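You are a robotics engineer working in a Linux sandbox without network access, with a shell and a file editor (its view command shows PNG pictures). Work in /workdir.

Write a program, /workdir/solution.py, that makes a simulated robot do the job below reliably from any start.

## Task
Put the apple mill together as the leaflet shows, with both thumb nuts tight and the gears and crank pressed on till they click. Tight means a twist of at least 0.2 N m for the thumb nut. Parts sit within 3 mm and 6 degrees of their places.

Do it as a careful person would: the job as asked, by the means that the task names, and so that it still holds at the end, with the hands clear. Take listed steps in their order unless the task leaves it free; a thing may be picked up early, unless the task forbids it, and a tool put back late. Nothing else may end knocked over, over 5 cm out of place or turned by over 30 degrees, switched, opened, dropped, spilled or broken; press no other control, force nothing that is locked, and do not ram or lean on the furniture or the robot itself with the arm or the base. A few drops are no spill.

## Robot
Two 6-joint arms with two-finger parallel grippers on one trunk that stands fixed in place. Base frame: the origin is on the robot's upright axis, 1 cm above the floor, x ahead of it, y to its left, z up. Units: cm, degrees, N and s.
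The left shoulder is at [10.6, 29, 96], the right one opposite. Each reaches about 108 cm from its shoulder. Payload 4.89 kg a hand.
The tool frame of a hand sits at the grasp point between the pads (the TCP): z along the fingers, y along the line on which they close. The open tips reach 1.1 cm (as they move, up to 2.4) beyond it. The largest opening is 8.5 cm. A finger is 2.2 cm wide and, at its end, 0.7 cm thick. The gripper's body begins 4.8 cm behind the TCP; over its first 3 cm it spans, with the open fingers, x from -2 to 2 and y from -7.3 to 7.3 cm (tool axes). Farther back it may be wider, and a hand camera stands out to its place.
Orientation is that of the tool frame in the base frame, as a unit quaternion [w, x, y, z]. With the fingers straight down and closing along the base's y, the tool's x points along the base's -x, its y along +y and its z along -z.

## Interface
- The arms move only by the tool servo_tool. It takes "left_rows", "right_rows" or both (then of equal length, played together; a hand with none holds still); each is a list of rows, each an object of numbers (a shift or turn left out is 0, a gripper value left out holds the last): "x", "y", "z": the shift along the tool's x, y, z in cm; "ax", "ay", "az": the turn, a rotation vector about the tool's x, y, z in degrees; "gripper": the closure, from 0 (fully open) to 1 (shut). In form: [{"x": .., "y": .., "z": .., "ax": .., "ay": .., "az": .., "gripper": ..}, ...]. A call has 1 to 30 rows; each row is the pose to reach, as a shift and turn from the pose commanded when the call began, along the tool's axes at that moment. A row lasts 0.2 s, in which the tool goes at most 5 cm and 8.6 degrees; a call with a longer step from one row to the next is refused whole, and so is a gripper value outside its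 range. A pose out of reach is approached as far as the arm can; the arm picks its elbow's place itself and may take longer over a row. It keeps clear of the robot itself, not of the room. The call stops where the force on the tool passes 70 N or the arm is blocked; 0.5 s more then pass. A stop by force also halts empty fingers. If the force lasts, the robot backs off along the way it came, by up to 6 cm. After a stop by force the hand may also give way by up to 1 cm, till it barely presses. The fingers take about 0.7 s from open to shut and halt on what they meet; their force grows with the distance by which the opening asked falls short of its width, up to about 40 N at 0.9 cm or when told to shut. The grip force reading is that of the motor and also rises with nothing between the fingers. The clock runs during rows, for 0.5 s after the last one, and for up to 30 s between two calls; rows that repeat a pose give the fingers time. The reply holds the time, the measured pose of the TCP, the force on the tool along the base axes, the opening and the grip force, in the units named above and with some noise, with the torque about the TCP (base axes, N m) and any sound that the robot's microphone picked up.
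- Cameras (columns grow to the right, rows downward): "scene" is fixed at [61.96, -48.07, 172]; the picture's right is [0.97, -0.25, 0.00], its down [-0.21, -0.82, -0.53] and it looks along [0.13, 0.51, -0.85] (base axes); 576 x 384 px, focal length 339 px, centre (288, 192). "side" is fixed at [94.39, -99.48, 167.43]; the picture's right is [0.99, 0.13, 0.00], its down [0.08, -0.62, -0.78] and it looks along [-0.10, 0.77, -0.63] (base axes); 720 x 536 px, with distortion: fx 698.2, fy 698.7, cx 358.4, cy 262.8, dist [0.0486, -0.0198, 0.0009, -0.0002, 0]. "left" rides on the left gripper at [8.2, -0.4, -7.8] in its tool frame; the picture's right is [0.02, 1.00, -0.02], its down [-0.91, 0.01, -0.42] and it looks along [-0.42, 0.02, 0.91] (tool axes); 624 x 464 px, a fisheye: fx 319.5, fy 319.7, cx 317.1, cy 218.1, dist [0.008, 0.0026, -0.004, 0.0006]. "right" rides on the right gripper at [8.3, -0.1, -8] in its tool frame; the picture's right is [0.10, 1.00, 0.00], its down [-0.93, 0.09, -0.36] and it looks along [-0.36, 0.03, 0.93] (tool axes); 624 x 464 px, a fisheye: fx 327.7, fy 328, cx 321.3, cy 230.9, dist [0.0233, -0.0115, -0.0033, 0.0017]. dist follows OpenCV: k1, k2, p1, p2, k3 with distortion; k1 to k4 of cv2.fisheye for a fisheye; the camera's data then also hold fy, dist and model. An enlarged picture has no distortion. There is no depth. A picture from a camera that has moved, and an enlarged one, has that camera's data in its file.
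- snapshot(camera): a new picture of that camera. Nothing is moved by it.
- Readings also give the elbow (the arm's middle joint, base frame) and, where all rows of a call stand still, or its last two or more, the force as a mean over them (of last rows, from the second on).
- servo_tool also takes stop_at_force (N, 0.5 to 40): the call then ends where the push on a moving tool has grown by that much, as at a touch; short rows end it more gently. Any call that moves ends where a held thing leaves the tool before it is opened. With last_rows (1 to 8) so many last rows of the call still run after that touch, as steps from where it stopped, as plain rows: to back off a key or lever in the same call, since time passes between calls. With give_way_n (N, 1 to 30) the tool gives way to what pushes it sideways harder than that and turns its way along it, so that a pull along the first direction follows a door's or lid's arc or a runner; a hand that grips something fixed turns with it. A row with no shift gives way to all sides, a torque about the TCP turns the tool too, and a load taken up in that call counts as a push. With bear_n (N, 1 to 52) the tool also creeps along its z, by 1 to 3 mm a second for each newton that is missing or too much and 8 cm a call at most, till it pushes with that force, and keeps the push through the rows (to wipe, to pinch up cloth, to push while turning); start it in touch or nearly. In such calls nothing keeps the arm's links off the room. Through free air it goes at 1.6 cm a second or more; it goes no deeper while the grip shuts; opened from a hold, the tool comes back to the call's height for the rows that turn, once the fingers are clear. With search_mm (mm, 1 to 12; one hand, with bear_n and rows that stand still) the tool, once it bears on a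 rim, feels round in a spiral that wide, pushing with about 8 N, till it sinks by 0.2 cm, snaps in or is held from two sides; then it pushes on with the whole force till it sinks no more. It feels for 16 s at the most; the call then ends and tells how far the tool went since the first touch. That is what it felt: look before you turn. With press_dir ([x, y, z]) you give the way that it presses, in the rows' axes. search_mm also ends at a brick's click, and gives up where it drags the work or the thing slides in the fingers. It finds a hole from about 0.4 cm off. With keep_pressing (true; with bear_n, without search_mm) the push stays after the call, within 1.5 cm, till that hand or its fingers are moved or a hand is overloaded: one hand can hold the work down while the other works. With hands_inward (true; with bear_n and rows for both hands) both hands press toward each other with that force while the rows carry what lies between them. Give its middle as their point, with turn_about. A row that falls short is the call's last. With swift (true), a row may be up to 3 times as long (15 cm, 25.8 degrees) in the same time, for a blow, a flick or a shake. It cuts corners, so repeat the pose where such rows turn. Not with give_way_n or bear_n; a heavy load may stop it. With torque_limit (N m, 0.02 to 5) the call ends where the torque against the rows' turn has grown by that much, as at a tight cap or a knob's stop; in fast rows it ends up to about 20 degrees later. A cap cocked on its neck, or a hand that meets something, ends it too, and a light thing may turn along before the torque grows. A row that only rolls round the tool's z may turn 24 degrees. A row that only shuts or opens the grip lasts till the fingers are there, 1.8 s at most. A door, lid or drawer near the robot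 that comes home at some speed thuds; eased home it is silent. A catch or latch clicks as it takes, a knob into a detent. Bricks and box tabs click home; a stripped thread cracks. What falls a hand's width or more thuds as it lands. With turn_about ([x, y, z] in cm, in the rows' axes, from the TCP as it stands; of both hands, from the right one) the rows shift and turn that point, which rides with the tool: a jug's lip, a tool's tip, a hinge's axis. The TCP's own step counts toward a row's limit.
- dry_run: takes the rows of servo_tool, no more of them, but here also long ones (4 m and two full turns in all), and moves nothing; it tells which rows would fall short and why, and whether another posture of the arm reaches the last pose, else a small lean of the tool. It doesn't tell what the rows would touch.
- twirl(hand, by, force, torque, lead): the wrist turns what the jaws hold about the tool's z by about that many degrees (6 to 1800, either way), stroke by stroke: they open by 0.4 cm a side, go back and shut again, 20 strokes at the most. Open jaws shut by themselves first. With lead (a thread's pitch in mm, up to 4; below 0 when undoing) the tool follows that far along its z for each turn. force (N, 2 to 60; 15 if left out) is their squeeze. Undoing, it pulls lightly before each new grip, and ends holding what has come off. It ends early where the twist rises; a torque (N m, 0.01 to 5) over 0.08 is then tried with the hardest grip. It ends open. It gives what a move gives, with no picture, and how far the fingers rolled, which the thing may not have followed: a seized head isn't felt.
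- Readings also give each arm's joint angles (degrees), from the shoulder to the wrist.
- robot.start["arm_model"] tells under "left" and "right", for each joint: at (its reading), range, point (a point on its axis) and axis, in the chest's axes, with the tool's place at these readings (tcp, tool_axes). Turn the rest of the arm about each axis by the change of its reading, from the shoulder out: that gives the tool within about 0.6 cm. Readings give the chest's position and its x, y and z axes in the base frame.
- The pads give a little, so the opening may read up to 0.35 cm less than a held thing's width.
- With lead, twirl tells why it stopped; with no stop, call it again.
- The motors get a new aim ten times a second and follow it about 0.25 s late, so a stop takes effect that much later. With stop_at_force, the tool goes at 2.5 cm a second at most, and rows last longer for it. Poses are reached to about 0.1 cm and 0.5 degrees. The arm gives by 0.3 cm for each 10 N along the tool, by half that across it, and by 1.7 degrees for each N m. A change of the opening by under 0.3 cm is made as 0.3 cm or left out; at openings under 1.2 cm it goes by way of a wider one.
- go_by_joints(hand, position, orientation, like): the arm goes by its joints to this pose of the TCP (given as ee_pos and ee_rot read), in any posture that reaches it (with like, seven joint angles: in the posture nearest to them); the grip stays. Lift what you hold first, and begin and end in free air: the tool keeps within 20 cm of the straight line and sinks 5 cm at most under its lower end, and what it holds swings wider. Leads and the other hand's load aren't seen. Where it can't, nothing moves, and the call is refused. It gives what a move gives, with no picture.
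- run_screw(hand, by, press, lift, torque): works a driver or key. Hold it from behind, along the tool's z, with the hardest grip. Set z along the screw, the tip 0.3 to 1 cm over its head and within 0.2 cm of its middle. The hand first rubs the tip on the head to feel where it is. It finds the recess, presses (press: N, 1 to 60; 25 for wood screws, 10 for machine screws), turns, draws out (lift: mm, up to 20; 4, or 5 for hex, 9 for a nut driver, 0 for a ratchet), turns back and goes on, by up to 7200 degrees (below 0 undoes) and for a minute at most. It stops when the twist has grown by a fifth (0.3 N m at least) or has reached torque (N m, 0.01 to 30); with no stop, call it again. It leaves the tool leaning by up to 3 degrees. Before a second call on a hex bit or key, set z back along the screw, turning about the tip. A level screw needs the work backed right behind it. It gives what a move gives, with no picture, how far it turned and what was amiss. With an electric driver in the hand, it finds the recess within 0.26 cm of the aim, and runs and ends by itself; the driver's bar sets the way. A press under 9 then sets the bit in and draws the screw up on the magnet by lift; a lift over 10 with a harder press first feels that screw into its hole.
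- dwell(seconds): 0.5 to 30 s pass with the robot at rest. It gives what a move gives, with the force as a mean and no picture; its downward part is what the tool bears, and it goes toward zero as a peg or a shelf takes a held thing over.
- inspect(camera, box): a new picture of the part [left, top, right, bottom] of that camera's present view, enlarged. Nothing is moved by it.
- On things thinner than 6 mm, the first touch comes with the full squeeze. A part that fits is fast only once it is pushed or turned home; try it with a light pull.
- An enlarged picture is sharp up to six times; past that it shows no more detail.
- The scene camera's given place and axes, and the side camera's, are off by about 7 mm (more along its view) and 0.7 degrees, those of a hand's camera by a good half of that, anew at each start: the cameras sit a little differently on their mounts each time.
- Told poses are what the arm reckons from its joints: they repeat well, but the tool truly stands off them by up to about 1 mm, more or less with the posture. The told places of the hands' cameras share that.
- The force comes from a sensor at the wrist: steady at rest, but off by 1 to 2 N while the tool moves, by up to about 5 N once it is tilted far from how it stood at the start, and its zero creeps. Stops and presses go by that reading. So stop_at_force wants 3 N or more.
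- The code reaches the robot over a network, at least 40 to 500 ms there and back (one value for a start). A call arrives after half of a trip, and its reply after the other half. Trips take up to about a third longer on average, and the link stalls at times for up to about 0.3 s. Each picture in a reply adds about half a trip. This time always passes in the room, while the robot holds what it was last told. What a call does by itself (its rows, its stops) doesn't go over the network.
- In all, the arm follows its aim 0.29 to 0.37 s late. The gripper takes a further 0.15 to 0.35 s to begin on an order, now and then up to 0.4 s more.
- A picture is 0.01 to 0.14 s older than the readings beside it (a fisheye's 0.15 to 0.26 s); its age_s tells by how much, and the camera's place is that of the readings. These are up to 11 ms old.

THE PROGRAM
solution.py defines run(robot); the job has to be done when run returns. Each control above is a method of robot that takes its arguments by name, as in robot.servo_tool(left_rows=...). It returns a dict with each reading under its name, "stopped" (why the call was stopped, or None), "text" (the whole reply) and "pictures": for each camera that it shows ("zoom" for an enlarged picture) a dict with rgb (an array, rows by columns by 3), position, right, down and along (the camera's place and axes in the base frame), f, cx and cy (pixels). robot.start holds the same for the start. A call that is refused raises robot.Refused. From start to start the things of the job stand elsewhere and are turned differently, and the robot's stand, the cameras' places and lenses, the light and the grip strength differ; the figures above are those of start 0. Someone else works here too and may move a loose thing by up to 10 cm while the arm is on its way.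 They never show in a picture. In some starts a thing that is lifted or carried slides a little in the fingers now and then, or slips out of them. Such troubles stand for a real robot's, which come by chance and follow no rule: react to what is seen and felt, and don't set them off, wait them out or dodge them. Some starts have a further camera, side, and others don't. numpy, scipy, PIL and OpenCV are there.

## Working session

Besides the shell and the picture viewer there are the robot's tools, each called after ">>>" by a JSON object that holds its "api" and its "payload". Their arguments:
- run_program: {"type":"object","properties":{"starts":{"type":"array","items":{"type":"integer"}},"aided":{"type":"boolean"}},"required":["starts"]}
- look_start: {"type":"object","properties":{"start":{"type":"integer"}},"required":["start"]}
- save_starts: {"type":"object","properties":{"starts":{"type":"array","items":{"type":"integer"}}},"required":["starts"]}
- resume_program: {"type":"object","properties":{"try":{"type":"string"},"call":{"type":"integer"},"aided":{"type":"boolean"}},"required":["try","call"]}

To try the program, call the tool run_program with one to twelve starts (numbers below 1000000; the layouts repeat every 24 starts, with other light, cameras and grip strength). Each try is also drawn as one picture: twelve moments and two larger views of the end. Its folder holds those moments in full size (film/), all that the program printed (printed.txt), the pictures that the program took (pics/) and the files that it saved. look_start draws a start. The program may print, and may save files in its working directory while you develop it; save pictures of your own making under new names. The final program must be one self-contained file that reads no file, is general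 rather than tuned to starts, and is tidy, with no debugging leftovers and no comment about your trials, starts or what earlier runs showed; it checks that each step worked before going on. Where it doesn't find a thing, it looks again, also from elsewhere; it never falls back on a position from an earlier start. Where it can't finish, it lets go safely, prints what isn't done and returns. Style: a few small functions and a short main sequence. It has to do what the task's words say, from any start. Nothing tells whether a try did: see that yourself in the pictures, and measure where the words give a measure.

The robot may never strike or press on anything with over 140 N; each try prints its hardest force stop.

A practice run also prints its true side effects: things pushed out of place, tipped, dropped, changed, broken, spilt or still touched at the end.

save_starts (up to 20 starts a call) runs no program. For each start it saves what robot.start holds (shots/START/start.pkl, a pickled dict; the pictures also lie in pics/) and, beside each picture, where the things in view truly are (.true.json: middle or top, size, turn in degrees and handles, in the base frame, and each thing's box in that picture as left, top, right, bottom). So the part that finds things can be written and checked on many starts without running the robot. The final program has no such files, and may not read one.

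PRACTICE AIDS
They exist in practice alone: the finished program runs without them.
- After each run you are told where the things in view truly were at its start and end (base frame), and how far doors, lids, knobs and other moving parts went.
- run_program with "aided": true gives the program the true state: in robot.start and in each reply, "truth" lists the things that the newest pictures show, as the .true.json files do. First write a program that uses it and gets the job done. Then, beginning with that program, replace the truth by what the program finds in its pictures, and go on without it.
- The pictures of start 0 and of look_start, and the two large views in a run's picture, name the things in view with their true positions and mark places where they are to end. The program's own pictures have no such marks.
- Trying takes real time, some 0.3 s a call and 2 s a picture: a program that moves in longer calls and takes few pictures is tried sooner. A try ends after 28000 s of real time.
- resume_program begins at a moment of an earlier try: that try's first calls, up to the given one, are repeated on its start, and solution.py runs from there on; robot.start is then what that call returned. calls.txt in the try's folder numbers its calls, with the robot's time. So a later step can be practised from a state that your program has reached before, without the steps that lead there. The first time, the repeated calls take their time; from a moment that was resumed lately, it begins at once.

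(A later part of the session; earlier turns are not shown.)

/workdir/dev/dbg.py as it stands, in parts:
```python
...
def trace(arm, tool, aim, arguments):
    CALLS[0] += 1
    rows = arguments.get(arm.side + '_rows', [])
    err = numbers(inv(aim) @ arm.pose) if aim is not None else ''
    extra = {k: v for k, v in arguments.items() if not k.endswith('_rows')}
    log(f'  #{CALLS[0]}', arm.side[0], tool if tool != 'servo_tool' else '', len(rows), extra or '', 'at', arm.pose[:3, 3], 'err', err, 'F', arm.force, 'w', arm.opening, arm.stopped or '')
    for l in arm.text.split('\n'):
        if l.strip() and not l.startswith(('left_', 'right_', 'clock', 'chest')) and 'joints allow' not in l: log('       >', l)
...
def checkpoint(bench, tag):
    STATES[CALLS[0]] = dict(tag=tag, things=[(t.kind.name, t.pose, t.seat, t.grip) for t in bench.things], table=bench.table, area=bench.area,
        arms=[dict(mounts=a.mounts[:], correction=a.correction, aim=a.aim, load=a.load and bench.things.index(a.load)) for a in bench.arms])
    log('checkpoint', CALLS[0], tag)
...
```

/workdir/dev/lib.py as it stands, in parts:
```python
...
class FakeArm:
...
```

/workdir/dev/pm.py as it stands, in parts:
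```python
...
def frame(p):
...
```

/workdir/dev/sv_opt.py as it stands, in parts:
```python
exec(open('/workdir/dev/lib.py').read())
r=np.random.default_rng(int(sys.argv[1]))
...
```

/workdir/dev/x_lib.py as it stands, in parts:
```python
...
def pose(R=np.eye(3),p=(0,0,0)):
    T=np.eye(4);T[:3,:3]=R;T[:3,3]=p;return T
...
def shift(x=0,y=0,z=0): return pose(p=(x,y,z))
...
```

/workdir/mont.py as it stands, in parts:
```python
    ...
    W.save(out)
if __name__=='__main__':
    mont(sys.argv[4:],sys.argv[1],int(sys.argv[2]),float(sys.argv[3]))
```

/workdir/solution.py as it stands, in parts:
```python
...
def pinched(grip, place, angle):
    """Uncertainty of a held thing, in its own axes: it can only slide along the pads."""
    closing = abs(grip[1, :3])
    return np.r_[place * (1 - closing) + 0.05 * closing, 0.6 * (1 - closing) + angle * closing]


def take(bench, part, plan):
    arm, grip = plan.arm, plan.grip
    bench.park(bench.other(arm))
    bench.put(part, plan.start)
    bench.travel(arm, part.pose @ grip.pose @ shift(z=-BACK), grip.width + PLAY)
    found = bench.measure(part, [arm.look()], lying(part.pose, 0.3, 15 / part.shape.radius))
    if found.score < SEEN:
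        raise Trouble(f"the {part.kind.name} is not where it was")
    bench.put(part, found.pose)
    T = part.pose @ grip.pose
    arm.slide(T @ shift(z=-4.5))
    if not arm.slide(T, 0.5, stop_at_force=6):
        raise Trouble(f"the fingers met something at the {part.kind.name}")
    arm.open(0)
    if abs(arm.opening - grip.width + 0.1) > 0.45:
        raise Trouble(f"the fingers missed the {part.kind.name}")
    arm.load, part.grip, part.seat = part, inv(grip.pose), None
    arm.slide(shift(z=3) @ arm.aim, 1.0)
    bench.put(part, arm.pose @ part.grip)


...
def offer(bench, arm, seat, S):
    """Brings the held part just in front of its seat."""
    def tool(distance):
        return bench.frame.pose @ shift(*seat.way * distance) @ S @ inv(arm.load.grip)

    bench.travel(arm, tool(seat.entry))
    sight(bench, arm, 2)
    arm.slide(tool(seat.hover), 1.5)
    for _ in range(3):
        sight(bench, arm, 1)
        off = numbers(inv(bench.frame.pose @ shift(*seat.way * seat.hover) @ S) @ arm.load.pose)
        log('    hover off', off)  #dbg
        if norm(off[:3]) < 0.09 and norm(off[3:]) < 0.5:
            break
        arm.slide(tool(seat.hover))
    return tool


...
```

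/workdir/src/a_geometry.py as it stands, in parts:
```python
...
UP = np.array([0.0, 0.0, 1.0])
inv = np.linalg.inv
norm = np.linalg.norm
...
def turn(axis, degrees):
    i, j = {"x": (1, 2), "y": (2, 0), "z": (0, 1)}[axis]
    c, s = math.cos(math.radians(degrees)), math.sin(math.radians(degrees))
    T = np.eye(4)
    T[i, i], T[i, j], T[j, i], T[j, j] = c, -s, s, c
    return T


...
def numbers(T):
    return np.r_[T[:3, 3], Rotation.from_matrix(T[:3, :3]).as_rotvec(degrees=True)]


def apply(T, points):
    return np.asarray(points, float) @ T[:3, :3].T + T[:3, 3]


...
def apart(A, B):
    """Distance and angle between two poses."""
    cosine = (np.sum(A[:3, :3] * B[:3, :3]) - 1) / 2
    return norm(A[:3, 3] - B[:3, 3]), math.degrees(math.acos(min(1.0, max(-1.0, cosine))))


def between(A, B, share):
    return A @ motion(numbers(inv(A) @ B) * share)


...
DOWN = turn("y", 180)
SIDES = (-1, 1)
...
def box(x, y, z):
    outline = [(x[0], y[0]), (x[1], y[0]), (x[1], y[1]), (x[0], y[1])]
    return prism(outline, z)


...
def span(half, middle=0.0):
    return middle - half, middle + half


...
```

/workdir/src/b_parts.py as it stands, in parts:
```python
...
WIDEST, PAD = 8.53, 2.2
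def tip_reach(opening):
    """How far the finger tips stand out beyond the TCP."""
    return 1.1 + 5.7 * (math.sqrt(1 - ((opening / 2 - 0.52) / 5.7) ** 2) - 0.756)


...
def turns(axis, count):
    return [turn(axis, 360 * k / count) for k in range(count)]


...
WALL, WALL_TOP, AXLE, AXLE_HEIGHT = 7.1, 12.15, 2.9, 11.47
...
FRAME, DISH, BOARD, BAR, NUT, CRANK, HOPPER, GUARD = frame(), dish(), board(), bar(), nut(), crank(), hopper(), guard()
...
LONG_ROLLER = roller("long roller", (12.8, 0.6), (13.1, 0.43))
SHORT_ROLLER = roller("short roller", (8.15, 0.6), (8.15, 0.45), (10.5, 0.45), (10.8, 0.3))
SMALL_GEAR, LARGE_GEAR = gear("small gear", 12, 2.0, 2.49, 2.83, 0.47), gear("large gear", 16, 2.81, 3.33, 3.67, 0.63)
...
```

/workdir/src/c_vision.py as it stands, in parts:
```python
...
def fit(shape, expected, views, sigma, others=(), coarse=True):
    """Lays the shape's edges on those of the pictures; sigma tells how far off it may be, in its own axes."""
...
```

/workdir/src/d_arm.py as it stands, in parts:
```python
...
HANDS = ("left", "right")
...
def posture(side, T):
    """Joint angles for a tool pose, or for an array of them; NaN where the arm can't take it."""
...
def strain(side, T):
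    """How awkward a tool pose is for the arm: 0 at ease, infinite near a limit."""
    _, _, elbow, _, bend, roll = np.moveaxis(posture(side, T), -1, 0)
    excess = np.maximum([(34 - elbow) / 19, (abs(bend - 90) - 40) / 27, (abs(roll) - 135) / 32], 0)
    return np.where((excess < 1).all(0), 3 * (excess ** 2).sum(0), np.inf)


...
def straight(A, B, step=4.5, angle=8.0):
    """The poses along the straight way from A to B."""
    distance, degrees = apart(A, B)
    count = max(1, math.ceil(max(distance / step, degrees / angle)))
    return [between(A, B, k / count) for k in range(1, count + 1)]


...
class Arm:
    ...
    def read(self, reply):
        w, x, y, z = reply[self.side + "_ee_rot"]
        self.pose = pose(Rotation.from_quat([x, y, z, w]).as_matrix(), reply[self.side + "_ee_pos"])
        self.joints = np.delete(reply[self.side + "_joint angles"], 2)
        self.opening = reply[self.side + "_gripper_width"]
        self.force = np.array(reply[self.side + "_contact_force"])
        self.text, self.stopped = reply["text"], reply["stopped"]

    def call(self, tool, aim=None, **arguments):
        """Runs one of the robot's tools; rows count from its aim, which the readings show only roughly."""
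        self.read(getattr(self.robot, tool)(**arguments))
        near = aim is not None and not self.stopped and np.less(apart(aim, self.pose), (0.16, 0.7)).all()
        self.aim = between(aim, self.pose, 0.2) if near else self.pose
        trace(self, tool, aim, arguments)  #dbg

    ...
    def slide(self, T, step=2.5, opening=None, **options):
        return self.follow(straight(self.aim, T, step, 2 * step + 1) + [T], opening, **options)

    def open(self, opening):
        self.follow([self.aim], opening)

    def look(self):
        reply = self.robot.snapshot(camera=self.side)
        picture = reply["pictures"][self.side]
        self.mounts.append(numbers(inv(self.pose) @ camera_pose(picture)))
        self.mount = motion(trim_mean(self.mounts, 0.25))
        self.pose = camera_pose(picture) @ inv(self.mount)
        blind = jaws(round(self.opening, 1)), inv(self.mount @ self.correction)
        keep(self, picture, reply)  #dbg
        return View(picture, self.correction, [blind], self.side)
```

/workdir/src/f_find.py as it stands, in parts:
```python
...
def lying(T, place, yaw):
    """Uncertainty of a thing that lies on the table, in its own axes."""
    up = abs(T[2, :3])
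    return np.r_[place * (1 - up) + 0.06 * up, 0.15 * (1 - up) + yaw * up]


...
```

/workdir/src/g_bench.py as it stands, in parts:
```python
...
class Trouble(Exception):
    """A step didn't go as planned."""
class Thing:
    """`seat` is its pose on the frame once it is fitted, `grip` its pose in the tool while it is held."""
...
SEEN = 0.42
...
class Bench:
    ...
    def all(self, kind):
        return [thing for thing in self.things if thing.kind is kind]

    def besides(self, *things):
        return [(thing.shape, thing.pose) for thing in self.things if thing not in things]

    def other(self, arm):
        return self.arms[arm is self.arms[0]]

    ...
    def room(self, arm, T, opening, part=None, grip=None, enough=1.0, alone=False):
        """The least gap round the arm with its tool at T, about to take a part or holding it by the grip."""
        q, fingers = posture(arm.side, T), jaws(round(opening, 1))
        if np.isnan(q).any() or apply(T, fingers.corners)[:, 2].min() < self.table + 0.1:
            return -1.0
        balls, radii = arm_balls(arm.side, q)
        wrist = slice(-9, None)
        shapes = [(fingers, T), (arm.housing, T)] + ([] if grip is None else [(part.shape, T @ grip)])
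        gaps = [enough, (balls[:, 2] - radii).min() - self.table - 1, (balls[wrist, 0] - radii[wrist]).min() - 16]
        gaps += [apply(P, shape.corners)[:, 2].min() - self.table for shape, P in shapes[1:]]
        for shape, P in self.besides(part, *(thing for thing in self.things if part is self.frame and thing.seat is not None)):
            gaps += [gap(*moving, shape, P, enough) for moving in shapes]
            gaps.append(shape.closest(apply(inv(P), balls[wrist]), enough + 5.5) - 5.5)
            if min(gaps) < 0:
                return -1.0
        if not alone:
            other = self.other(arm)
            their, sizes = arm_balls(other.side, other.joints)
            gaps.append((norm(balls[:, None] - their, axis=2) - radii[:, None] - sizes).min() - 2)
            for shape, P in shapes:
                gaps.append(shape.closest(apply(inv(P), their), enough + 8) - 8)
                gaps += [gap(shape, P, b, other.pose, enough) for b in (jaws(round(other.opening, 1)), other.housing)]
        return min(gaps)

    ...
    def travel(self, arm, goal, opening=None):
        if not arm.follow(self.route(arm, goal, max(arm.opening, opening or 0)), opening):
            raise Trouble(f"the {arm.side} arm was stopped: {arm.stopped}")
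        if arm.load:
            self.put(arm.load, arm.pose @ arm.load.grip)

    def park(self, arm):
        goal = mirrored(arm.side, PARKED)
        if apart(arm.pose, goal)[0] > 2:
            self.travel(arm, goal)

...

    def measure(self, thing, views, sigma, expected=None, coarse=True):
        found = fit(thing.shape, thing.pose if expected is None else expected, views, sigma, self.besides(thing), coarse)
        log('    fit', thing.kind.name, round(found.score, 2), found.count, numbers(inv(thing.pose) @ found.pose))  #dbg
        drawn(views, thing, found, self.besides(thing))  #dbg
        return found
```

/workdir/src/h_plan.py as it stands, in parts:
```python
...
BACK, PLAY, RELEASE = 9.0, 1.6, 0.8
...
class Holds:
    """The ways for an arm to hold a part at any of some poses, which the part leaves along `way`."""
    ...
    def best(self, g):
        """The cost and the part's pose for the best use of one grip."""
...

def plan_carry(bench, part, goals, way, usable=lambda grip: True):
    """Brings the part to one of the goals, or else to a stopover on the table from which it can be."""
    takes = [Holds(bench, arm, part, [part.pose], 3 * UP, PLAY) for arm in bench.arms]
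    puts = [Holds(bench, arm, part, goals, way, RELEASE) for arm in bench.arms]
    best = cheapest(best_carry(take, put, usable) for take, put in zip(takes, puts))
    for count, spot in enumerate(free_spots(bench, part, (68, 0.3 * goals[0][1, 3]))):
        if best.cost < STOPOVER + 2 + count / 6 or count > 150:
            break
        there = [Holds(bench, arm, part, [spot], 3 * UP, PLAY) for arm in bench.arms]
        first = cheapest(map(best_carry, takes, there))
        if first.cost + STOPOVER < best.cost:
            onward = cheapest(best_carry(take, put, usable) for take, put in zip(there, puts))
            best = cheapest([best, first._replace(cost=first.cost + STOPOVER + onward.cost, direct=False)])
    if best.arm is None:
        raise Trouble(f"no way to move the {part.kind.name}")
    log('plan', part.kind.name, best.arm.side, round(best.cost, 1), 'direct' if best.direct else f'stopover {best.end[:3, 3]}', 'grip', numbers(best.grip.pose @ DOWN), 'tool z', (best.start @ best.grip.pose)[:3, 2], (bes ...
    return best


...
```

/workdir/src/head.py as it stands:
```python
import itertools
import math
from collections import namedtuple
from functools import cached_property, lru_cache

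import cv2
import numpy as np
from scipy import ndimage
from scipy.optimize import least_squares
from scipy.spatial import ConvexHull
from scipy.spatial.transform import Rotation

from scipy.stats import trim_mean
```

```bash
cd /workdir && python3 - <<'E'
p='src/d_arm.py';s=open(p).read()
old=s[s.index("        near = aim is not None"):s.index("        trace(self, tool")]
s=s.replace(old,'''        self.aim = self.pose if aim is None or self.stopped else aim
        if np.less(apart(self.aim, self.pose), (0.16, 0.7)).all():
            self.aim = between(self.aim, self.pose, 0.2)
''')
s=s.replace('''    def look(self):''','''    def feel(self, direction):
        """Bears lightly in that direction and feels round for a way in."""
        self.call("servo_tool", **{self.side + "_rows": [{}] * 3}, bear_n=8, search_mm=3,
                  press_dir=(direction @ self.pose[:3, :3]).tolist())

    def look(self):''')
open(p,'w').write(s)
p='src/g_bench.py';s=open(p).read()
s=s.replace('''            if min(gaps) < 0:
                return -1.0
''','''            if min(gaps) < -0.3:
                return -1.0
''')
open(p,'w').write(s)
E
cat > src/i_steps.py <<'E'
# ---------------------------------------------------------------- carrying parts

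def pinched(grip, place, angle):
    """Uncertainty of a held thing, in its own axes: it can only slide along the pads."""
    closing = abs(grip[1, :3])
    return np.r_[place * (1 - closing) + 0.05 * closing, 0.6 * (1 - closing) + angle * closing]


def take(bench, part, plan):
    arm, grip = plan.arm, plan.grip
    bench.park(bench.other(arm))
    bench.put(part, plan.start)
    bench.travel(arm, part.pose @ grip.pose @ shift(z=-BACK), grip.width + PLAY)
    bench.confirm(part, arm.look(), lying(part.pose, 0.3, 15 / part.shape.radius))
    T = part.pose @ grip.pose
    if not (arm.slide(T @ shift(z=-4.5)) and arm.slide(T, 0.5, stop_at_force=6)):
        raise Trouble(f"the fingers met something on their way to the {part.kind.name}")
    arm.open(0)
    if abs(arm.opening - grip.width + 0.05) > min(0.4, 0.5 * grip.width):
        raise Trouble(f"the fingers missed the {part.kind.name}")
    arm.load, part.grip, part.seat = part, inv(grip.pose), None
    arm.slide(shift(z=3) @ arm.aim, 1.0)
    bench.put(part, arm.pose @ part.grip)


def see_load(bench, arm, view):
    """Measures how the load sits in the fingers; it may have slid in them."""
    part = arm.load
    bench.put(part, arm.pose @ part.grip)
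    still = bench.measure(part, [view], pinched(part.grip, 0.08, 0.5), coarse=False)
    slid = bench.measure(part, [view], pinched(part.grip, 0.5, 5))
    found = slid if slid.score > still.score + 0.08 else still
    bench.put(part, found.pose)
    part.grip = inv(arm.pose) @ part.pose


def let_go(bench, arm, width):
    part, arm.load = arm.load, None
    bench.put(part, arm.pose @ part.grip)
    arm.open(width + RELEASE)
    arm.slide(arm.aim @ shift(z=-BACK))


def set_down(bench, part, plan):
    arm = plan.arm
    bench.travel(arm, shift(z=3) @ plan.end @ inv(part.grip))
    see_load(bench, arm, arm.look())
    T = plan.end @ inv(part.grip)
    arm.slide(shift(z=0.6) @ T, 1.0)
    arm.slide(shift(z=-0.3) @ T, 0.1, stop_at_force=18 if part.kind is FRAME else 4)
    let_go(bench, arm, plan.grip.width)
    bench.put(part, plan.end)
    bench.confirm(part, arm.look(), lying(part.pose, 0.3, 15 / part.shape.radius))


def fetch(bench, part, goals, way):
    """Gets the part into a hand that can bring it to one of the goals."""
    for _ in range(4):
        plan = plan_carry(bench, part, goals, way)
        take(bench, part, plan)
        if plan.direct:
            return plan
        set_down(bench, part, plan)
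    raise Trouble(f"the {part.kind.name} can't be brought to its place")


# ---------------------------------------------------------------- fitting parts

OUT = np.array([0.0, -1.0, 0.0])

# Where a part may go on the frame, and the way out from there. So far along that way it is
# well clear of the frame (entry), about to touch it (hover), and as far in as it goes freely (stop).
Seat = namedtuple("Seat", "poses way entry hover stop", defaults=[0.0])


class Fitting:
    """A held part on its way into its seat."""

    def __init__(self, bench, part, seat):
        F = bench.frame.pose
        plan = fetch(bench, part, [F @ S for S in seat.poses], F[:3, :3] @ seat.way * seat.entry)
        self.bench, self.part, self.seat = bench, part, seat
        self.arm, self.width, self.place = plan.arm, plan.grip.width, inv(F) @ plan.end

    def tool(self, distance):
        return self.bench.frame.pose @ shift(*self.seat.way * distance) @ self.place @ inv(self.part.grip)

    def distance(self):
        return (inv(self.bench.frame.pose) @ self.arm.pose @ self.part.grip - self.place)[:3, 3] @ self.seat.way

    def inward(self):
        return self.bench.frame.pose[:3, :3] @ -self.seat.way

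    def sight(self):
        view = self.arm.look()
        see_load(self.bench, self.arm, view)
        self.bench.confirm(self.bench.frame, view, STANDING)

    def line_up(self):
        self.bench.travel(self.arm, self.tool(self.seat.entry))
        self.sight()
        if apart(self.arm.pose, self.tool(self.seat.entry)) > (0.4, 0):
            self.arm.slide(self.tool(self.seat.entry))
        for _ in range(3):
            self.arm.slide(self.tool(self.seat.hover), 1.5)
            self.sight()
            off = apart(self.part.pose, self.tool(self.seat.hover) @ self.part.grip)
            log('    hover off', numbers(inv(self.tool(self.seat.hover) @ self.part.grip) @ self.part.pose))  #dbg
            if np.less(off, (0.1, 0.55)).all():
                break

    def is_in(self):
        log('    distance', round(self.distance(), 2))  #dbg
        return self.distance() < self.seat.stop + 0.18

    def insert(self):
        for _ in range(3):
            self.line_up()
            checkpoint(self.bench, 'hover ' + self.part.kind.name)  #dbg
            self.arm.slide(self.tool(self.seat.stop - 0.3), 0.2, stop_at_force=6)
            if not self.is_in():
                self.arm.feel(self.inward())
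            self.sight()
            if self.is_in():
                return
            self.arm.slide(shift(*self.inward() * (self.distance() - self.seat.entry)) @ self.arm.aim, 1.0)
        raise Trouble(f"the {self.part.kind.name} doesn't go into its place")

    def tighten(self):
        for _ in range(5):
            self.arm.call("twirl", hand=self.arm.side, by=1800, torque=0.35, lead=1.25)
            if "torque asked for" in (self.arm.stopped or "") and self.distance() < 0.25:
                return
        raise Trouble("the thumb nut doesn't come tight")

    def push(self, most):
        """Pushes harder and harder till the part clicks home (True), or the frame gives way."""
        start, before = self.arm.pose, self.arm.force
        for step in range(1, 12):
            self.arm.slide(shift(*self.inward() * 0.25 * step) @ start)
            clicked = "heard" in self.arm.text and ("snap" in self.arm.text or "click" in self.arm.text)
            if clicked or apart(start, self.arm.pose)[0] > most / 40 or norm(self.arm.force - before) > most:
                break
        self.arm.slide(self.arm.pose)
        return clicked

    def press(self):
        if not self.push(18):
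            helper = self.bench.other(self.arm)
            prop(self.bench, helper, self.place[0, 3])
            clicked = self.push(48)
            helper.slide(shift(*self.inward() * 2) @ helper.aim, 0.5)
            if not clicked:
                raise Trouble(f"the {self.part.kind.name} doesn't click")

    def leave(self):
        """Lets go, and checks that the part sits in its place."""
        bench, part = self.bench, self.part
        let_go(bench, self.arm, self.width)
        view, part.seat = self.arm.look(), self.place
        bench.confirm(bench.frame, view, 2 * STANDING)
        found = bench.measure(part, [view], (0.15, 0.15, 0.15, 1.5, 1.5, 1.5))
        log('   seated', part.kind.name, round(found.score, 2), numbers(inv(part.pose) @ found.pose))  #dbg
        checkpoint(bench, 'done ' + part.kind.name)  #dbg


STANDING = np.array([0.2, 0.2, 0.08, 0.2, 0.2, 0.6])


def props(bench, arm, x):
    """Tool poses, the easiest first, with the shut finger tips just behind the back wall."""
    tips, options = box(span(PAD / 2), span(0.75), span(0, tip_reach(0))).low, []
    for swing, lean, roll in itertools.product(range(-60, 61, 20), (35, 50, 65), range(0, 360, 45)):
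        T = turn("z", swing) @ turn("x", -lean) @ DOWN @ turn("z", roll)
        ends = apply(T, tips)
        T = bench.frame.pose @ shift(x - ends[:, 0].mean(), 8.7 - ends[:, 1].min(), 7.5 - ends[:, 2].mean()) @ T
        options.append((strain(arm.side, T) + (swing / 40) ** 2, T))
    return (T for cost, T in sorted(options, key=lambda option: option[0]) if cost < 9 and bench.room(arm, T, 0) > 0.55)


def prop(bench, arm, x):
    """Sets the fingers against the back wall, behind a shaft, so that the frame can't give way."""
    T = next(props(bench, arm, x), None)
    if T is None:
        raise Trouble("the other hand can't get behind the frame")
    arm.open(0)
    bench.travel(arm, T)
    arm.slide(shift(*bench.frame.pose[:3, :3] @ OUT * 1.8) @ T, 0.1, stop_at_force=4)
E
python3 - <<'E'
p='/workdir/src/g_bench.py';s=open(p).read()
s=s.replace('''    def measure(self, thing, views, sigma, expected=None, coarse=True):
        found = fit(thing.shape, thing.pose if expected is None else expected, views, sigma, self.besides(thing), coarse)
''','''    def measure(self, thing, views, sigma, coarse=True):
        found = fit(thing.shape, thing.pose, views, sigma, self.besides(thing), coarse)
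''')
s+='''
    def confirm(self, thing, view, sigma):
        found = self.measure(thing, [view], sigma)
        if found.score < SEEN:
            raise Trouble(f"the {thing.kind.name} is not where it was")
        self.put(thing, found.pose)
'''
open(p,'w').write(s)
p='/workdir/src/h_plan.py';s=open(p).read()
s=s.replace("def plan_carry(bench, part, goals, way, usable=lambda grip: True):","def plan_carry(bench, part, goals, way):")
s=s.replace('''    takes = [Holds(bench, arm, part, [part.pose]''','''    usable = (lambda grip: grip.pose[2, 2] < -0.999) if part.kind is NUT and goals[0][2, 3] > bench.table + 1 else (lambda grip: True)
    takes = [Holds(bench, arm, part, [part.pose]''')
open(p,'w').write(s)
E
cat > /tmp/t10.py <<'E'
exec(open('/workdir/dev/lib.py').read())
log=lambda *a:0
def on_shaft(x,y): return shift(x,y,AXLE_HEIGHT)@turn('x',90)
def put(b,kind,seats,way,arms=None,add=True):
    F=b.frame.pose;part=Thing(kind,F@seats[0]);best=(np.inf,None,None)
    for arm in arms or b.arms:
        h=Holds(b,arm,part,[F@S for S in seats],F[:3,:3]@way,RELEASE);st=kind.stances[0]
        ex=np.array([g.cost+(0 if kind in(LONG_ROLLER,SHORT_ROLLER) else (np.degrees(np.arccos(np.clip(-(st@g.pose)[2,2],-1,1)))/30)**2) if kind is not NUT or g.pose[2,2]<-.999 else np.inf for g in kind.grips])
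        bo=h.bounds.min(1)+ex
        for g in np.argsort(bo):
            if bo[g]>=best[0]-.3:break
            c,P=h.best(g)
            if c+ex[g]<best[0]:best=(c+ex[g],arm,P@kind.grips[g].pose)
    if add:b.things.append(part)
    return best
def rate(x,y,yaw):
    b=Bench.__new__(Bench);b.arms=[FakeArm(s) for s in HANDS];b.table=74;b.frame=Thing(FRAME,shift(x,y,74)@turn('z',yaw));b.things=[b.frame];c=[]
    c.append(put(b,DISH,[shift(z=1.45)],13*UP)[0])
    R=[(LONG_ROLLER,[shift(AXLE,0,AXLE_HEIGHT)],5.5*UP),(SHORT_ROLLER,[shift(-AXLE,0,AXLE_HEIGHT)],5.5*UP)];o=[]
    for RR in(R,R[::-1]):
        b.things=b.things[:2];o.append(sum(put(b,*r)[0] for r in RR))
    c.append(min(o))
    c.append(max(put(b,BOARD,[shift(s*6.6,0,8.05)],7.1*UP)[0] for s in SIDES))
    c.append(max(put(b,BAR,[shift(0,s*7.1,12.15)],5.2*UP)[0] for s in SIDES))
    c.append(max(put(b,NUT,[shift(0,s*7.1,13.35)],4*UP)[0] for s in SIDES))
    o=[];n=len(b.things)
    for arm in b.arms:
        b.things=b.things[:n];put(b,SMALL_GEAR,[on_shaft(-AXLE,-8.15)],6*OUT,[arm]);g=put(b,LARGE_GEAR,[on_shaft(AXLE,-8.15)],8*OUT,[arm]);p=np.inf
        if g[1]:
            old=arm.pose;arm.pose=g[2];arm.joints=posture(arm.side,g[2]);T=next(props(b,b.other(arm),AXLE),None);arm.pose=old;arm.joints=posture(arm.side,old)
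            if T is not None:p=float(strain(b.other(arm).side,T))
        o.append((min(g[0],99)+min(p,50),g[0],p))
    c+=min(o)[1:]
    c.append(put(b,CRANK,[on_shaft(AXLE,-10.95)@T for T in turns('z',24)],5.5*OUT)[0])
    c.append(put(b,HOPPER,[shift(z=14.67)],5*UP)[0]);c.append(put(b,GUARD,[shift(z=21.87)],4.5*UP)[0])
    return np.array(c)
if __name__=='__main__':
  for y in map(int,sys.argv[1:]):
    for x in(66,72,78,84):
        for yaw in range(-180,180,30): print(x,y,yaw,rate(x,y,yaw).round(1).tolist(),flush=True)
E
export OMP_NUM_THREADS=1 OPENBLAS_NUM_THREADS=1; (timeout 570 python3 /tmp/t10.py 0 20 > /tmp/r0.txt 2>&1 & timeout 570 python3 /tmp/t10.py 10 30 > /tmp/r1.txt 2>&1; wait); wc -l /tmp/r0.txt /tmp/r1.txt; head -12 /tmp/r0.txt
```

```text
   96 /tmp/r0.txt
   96 /tmp/r1.txt
  192 total
66 0 -180 [0.0, 3.2, 1.1, 2.4, 0.6, 5.8, 0.0, 0.5, 0.6, 0.0]
66 0 -150 [0.0, 3.2, 1.1, 2.4, 0.6, 5.8, 0.0, 0.5, 0.6, 0.0]
66 0 -120 [0.0, 3.2, 1.1, 2.4, 0.6, 5.8, 0.0, 0.5, 0.6, 0.0]
66 0 -90 [0.0, 3.7, 1.1, 2.4, 0.6, 5.8, 0.1, 0.5, 0.6, 0.0]
66 0 -60 [0.0, 3.2, 1.1, 2.4, 0.6, 5.8, 0.0, 0.5, 0.6, 0.0]
66 0 -30 [0.0, 3.2, 1.1, 2.4, 0.6, 5.8, 0.0, 0.5, 0.6, 0.0]
66 0 0 [0.0, 3.2, 1.1, 2.4, 0.6, 5.8, 0.0, 0.5, 0.6, 0.0]
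66 0 30 [0.0, 3.2, 1.1, 2.4, 0.6, 5.8, 0.0, 0.5, 0.6, 0.0]
66 0 60 [0.0, 3.2, 1.1, 2.4, 0.6, 6.8, 0.0, 0.5, 0.6, 0.0]
66 0 90 [0.0, 3.7, 1.1, 2.4, 0.6, inf, inf, 0.5, 0.6, 0.0]
66 0 120 [0.0, 3.2, 1.1, 2.4, 0.6, 6.3, 0.0, 0.5, 0.6, 0.0]
66 0 150 [0.0, 3.2, 1.1, 2.4, 0.6, 5.8, 0.0, 0.5, 0.6, 0.0]
```

```bash
cd /workdir && python3 - <<'E'
import numpy as np
from numpy import inf
R={}
for f in('/tmp/r0.txt','/tmp/r1.txt'):
    for l in open(f):
        x,y,a,c=l.split(' ',3);R[int(x),int(y),int(a)]=np.array(eval(c))
base=np.array([0,3.2,1.1,2.4,.6,5.8,0,.5,.6,0]);N='DRbBNGPCHg'
print('      ',' '.join(f'{a:6d}' for a in range(-180,180,30)))
for y in(0,10,20,30):
    for x in(66,72,78,84):
        o=[]
        for a in range(-180,180,30):
            c=R[x,y,a]-base
            o.append(f"{''.join(n for n,v in zip(N,c) if v==inf):>6s}" if (c==inf).any() else f'{c.max():5.1f}{N[c.argmax()] if c.max()>.3 else " "}')
        print(x,f'{y:3d}',' '.join(o))
E
```

```text
         -180   -150   -120    -90    -60    -30      0     30     60     90    120    150
66   0   0.0    0.0    0.0    0.5R   0.0    0.0    0.0    0.0    1.0G     GP   0.5G   0.0 
72   0   0.0    0.0    0.0    0.5R   0.2    0.0    0.0    0.1    3.7G     GP   1.9G   0.0 
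78   0   0.4b   0.2    2.7N     NP   2.7P   0.2    0.7b   0.6G     GP    NGP   5.0G   0.4G
84   0   3.5b      N      N     NP      N      N   3.5b      N   NGPC   NGPC    NGP      N
66  10   0.0    0.0    0.2    0.2    0.2    0.0    0.0    0.0    2.7G     GP   0.5G   0.0 
72  10   0.0    0.0    0.3    0.5R   0.2    0.0    0.0    0.6G   4.7G     GP   1.2G   0.0 
78  10   0.1    0.1    0.7N      P   0.6P   0.2    0.1    0.6G     GP     GP   4.7G   0.2 
84  10      N      N      N     NP      N   1.8b      N      N   NGPC   NGPC    NGP   1.2b
66  20   0.0    0.0    0.0    0.1    0.5R   0.0    0.0    0.0    3.8G     GP   0.5R   0.0 
72  20   0.0    0.0    0.4P   2.9P   0.5R   0.0    0.0    0.6G     GP     GP   1.3G   0.0 
78  20   0.0    0.0    0.3       P   0.5R   0.0    0.0    1.0G    GPC     GP     GP   0.5G
84  20   0.5b   1.1N      N     NP   2.1P   0.7b   0.7b   3.2G   NGPC   NGPC     GP   0.5b
66  30   0.0    0.0    0.5G      P   0.0    0.0    0.0    0.6G   9.8G     GP   0.5G   0.0 
72  30   0.0    0.0    0.1       P   0.5R   0.0    0.0    0.6G     GP     GP   2.5G   0.0 
78  30   0.0    0.3    1.6P      P   1.6P   0.0    0.0    2.3G     GP     GP     GP   0.5G
84  30   0.1    0.0       P      P   1.6P   0.1    0.5G     GP    GPC    GPC     GP   1.0G
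```

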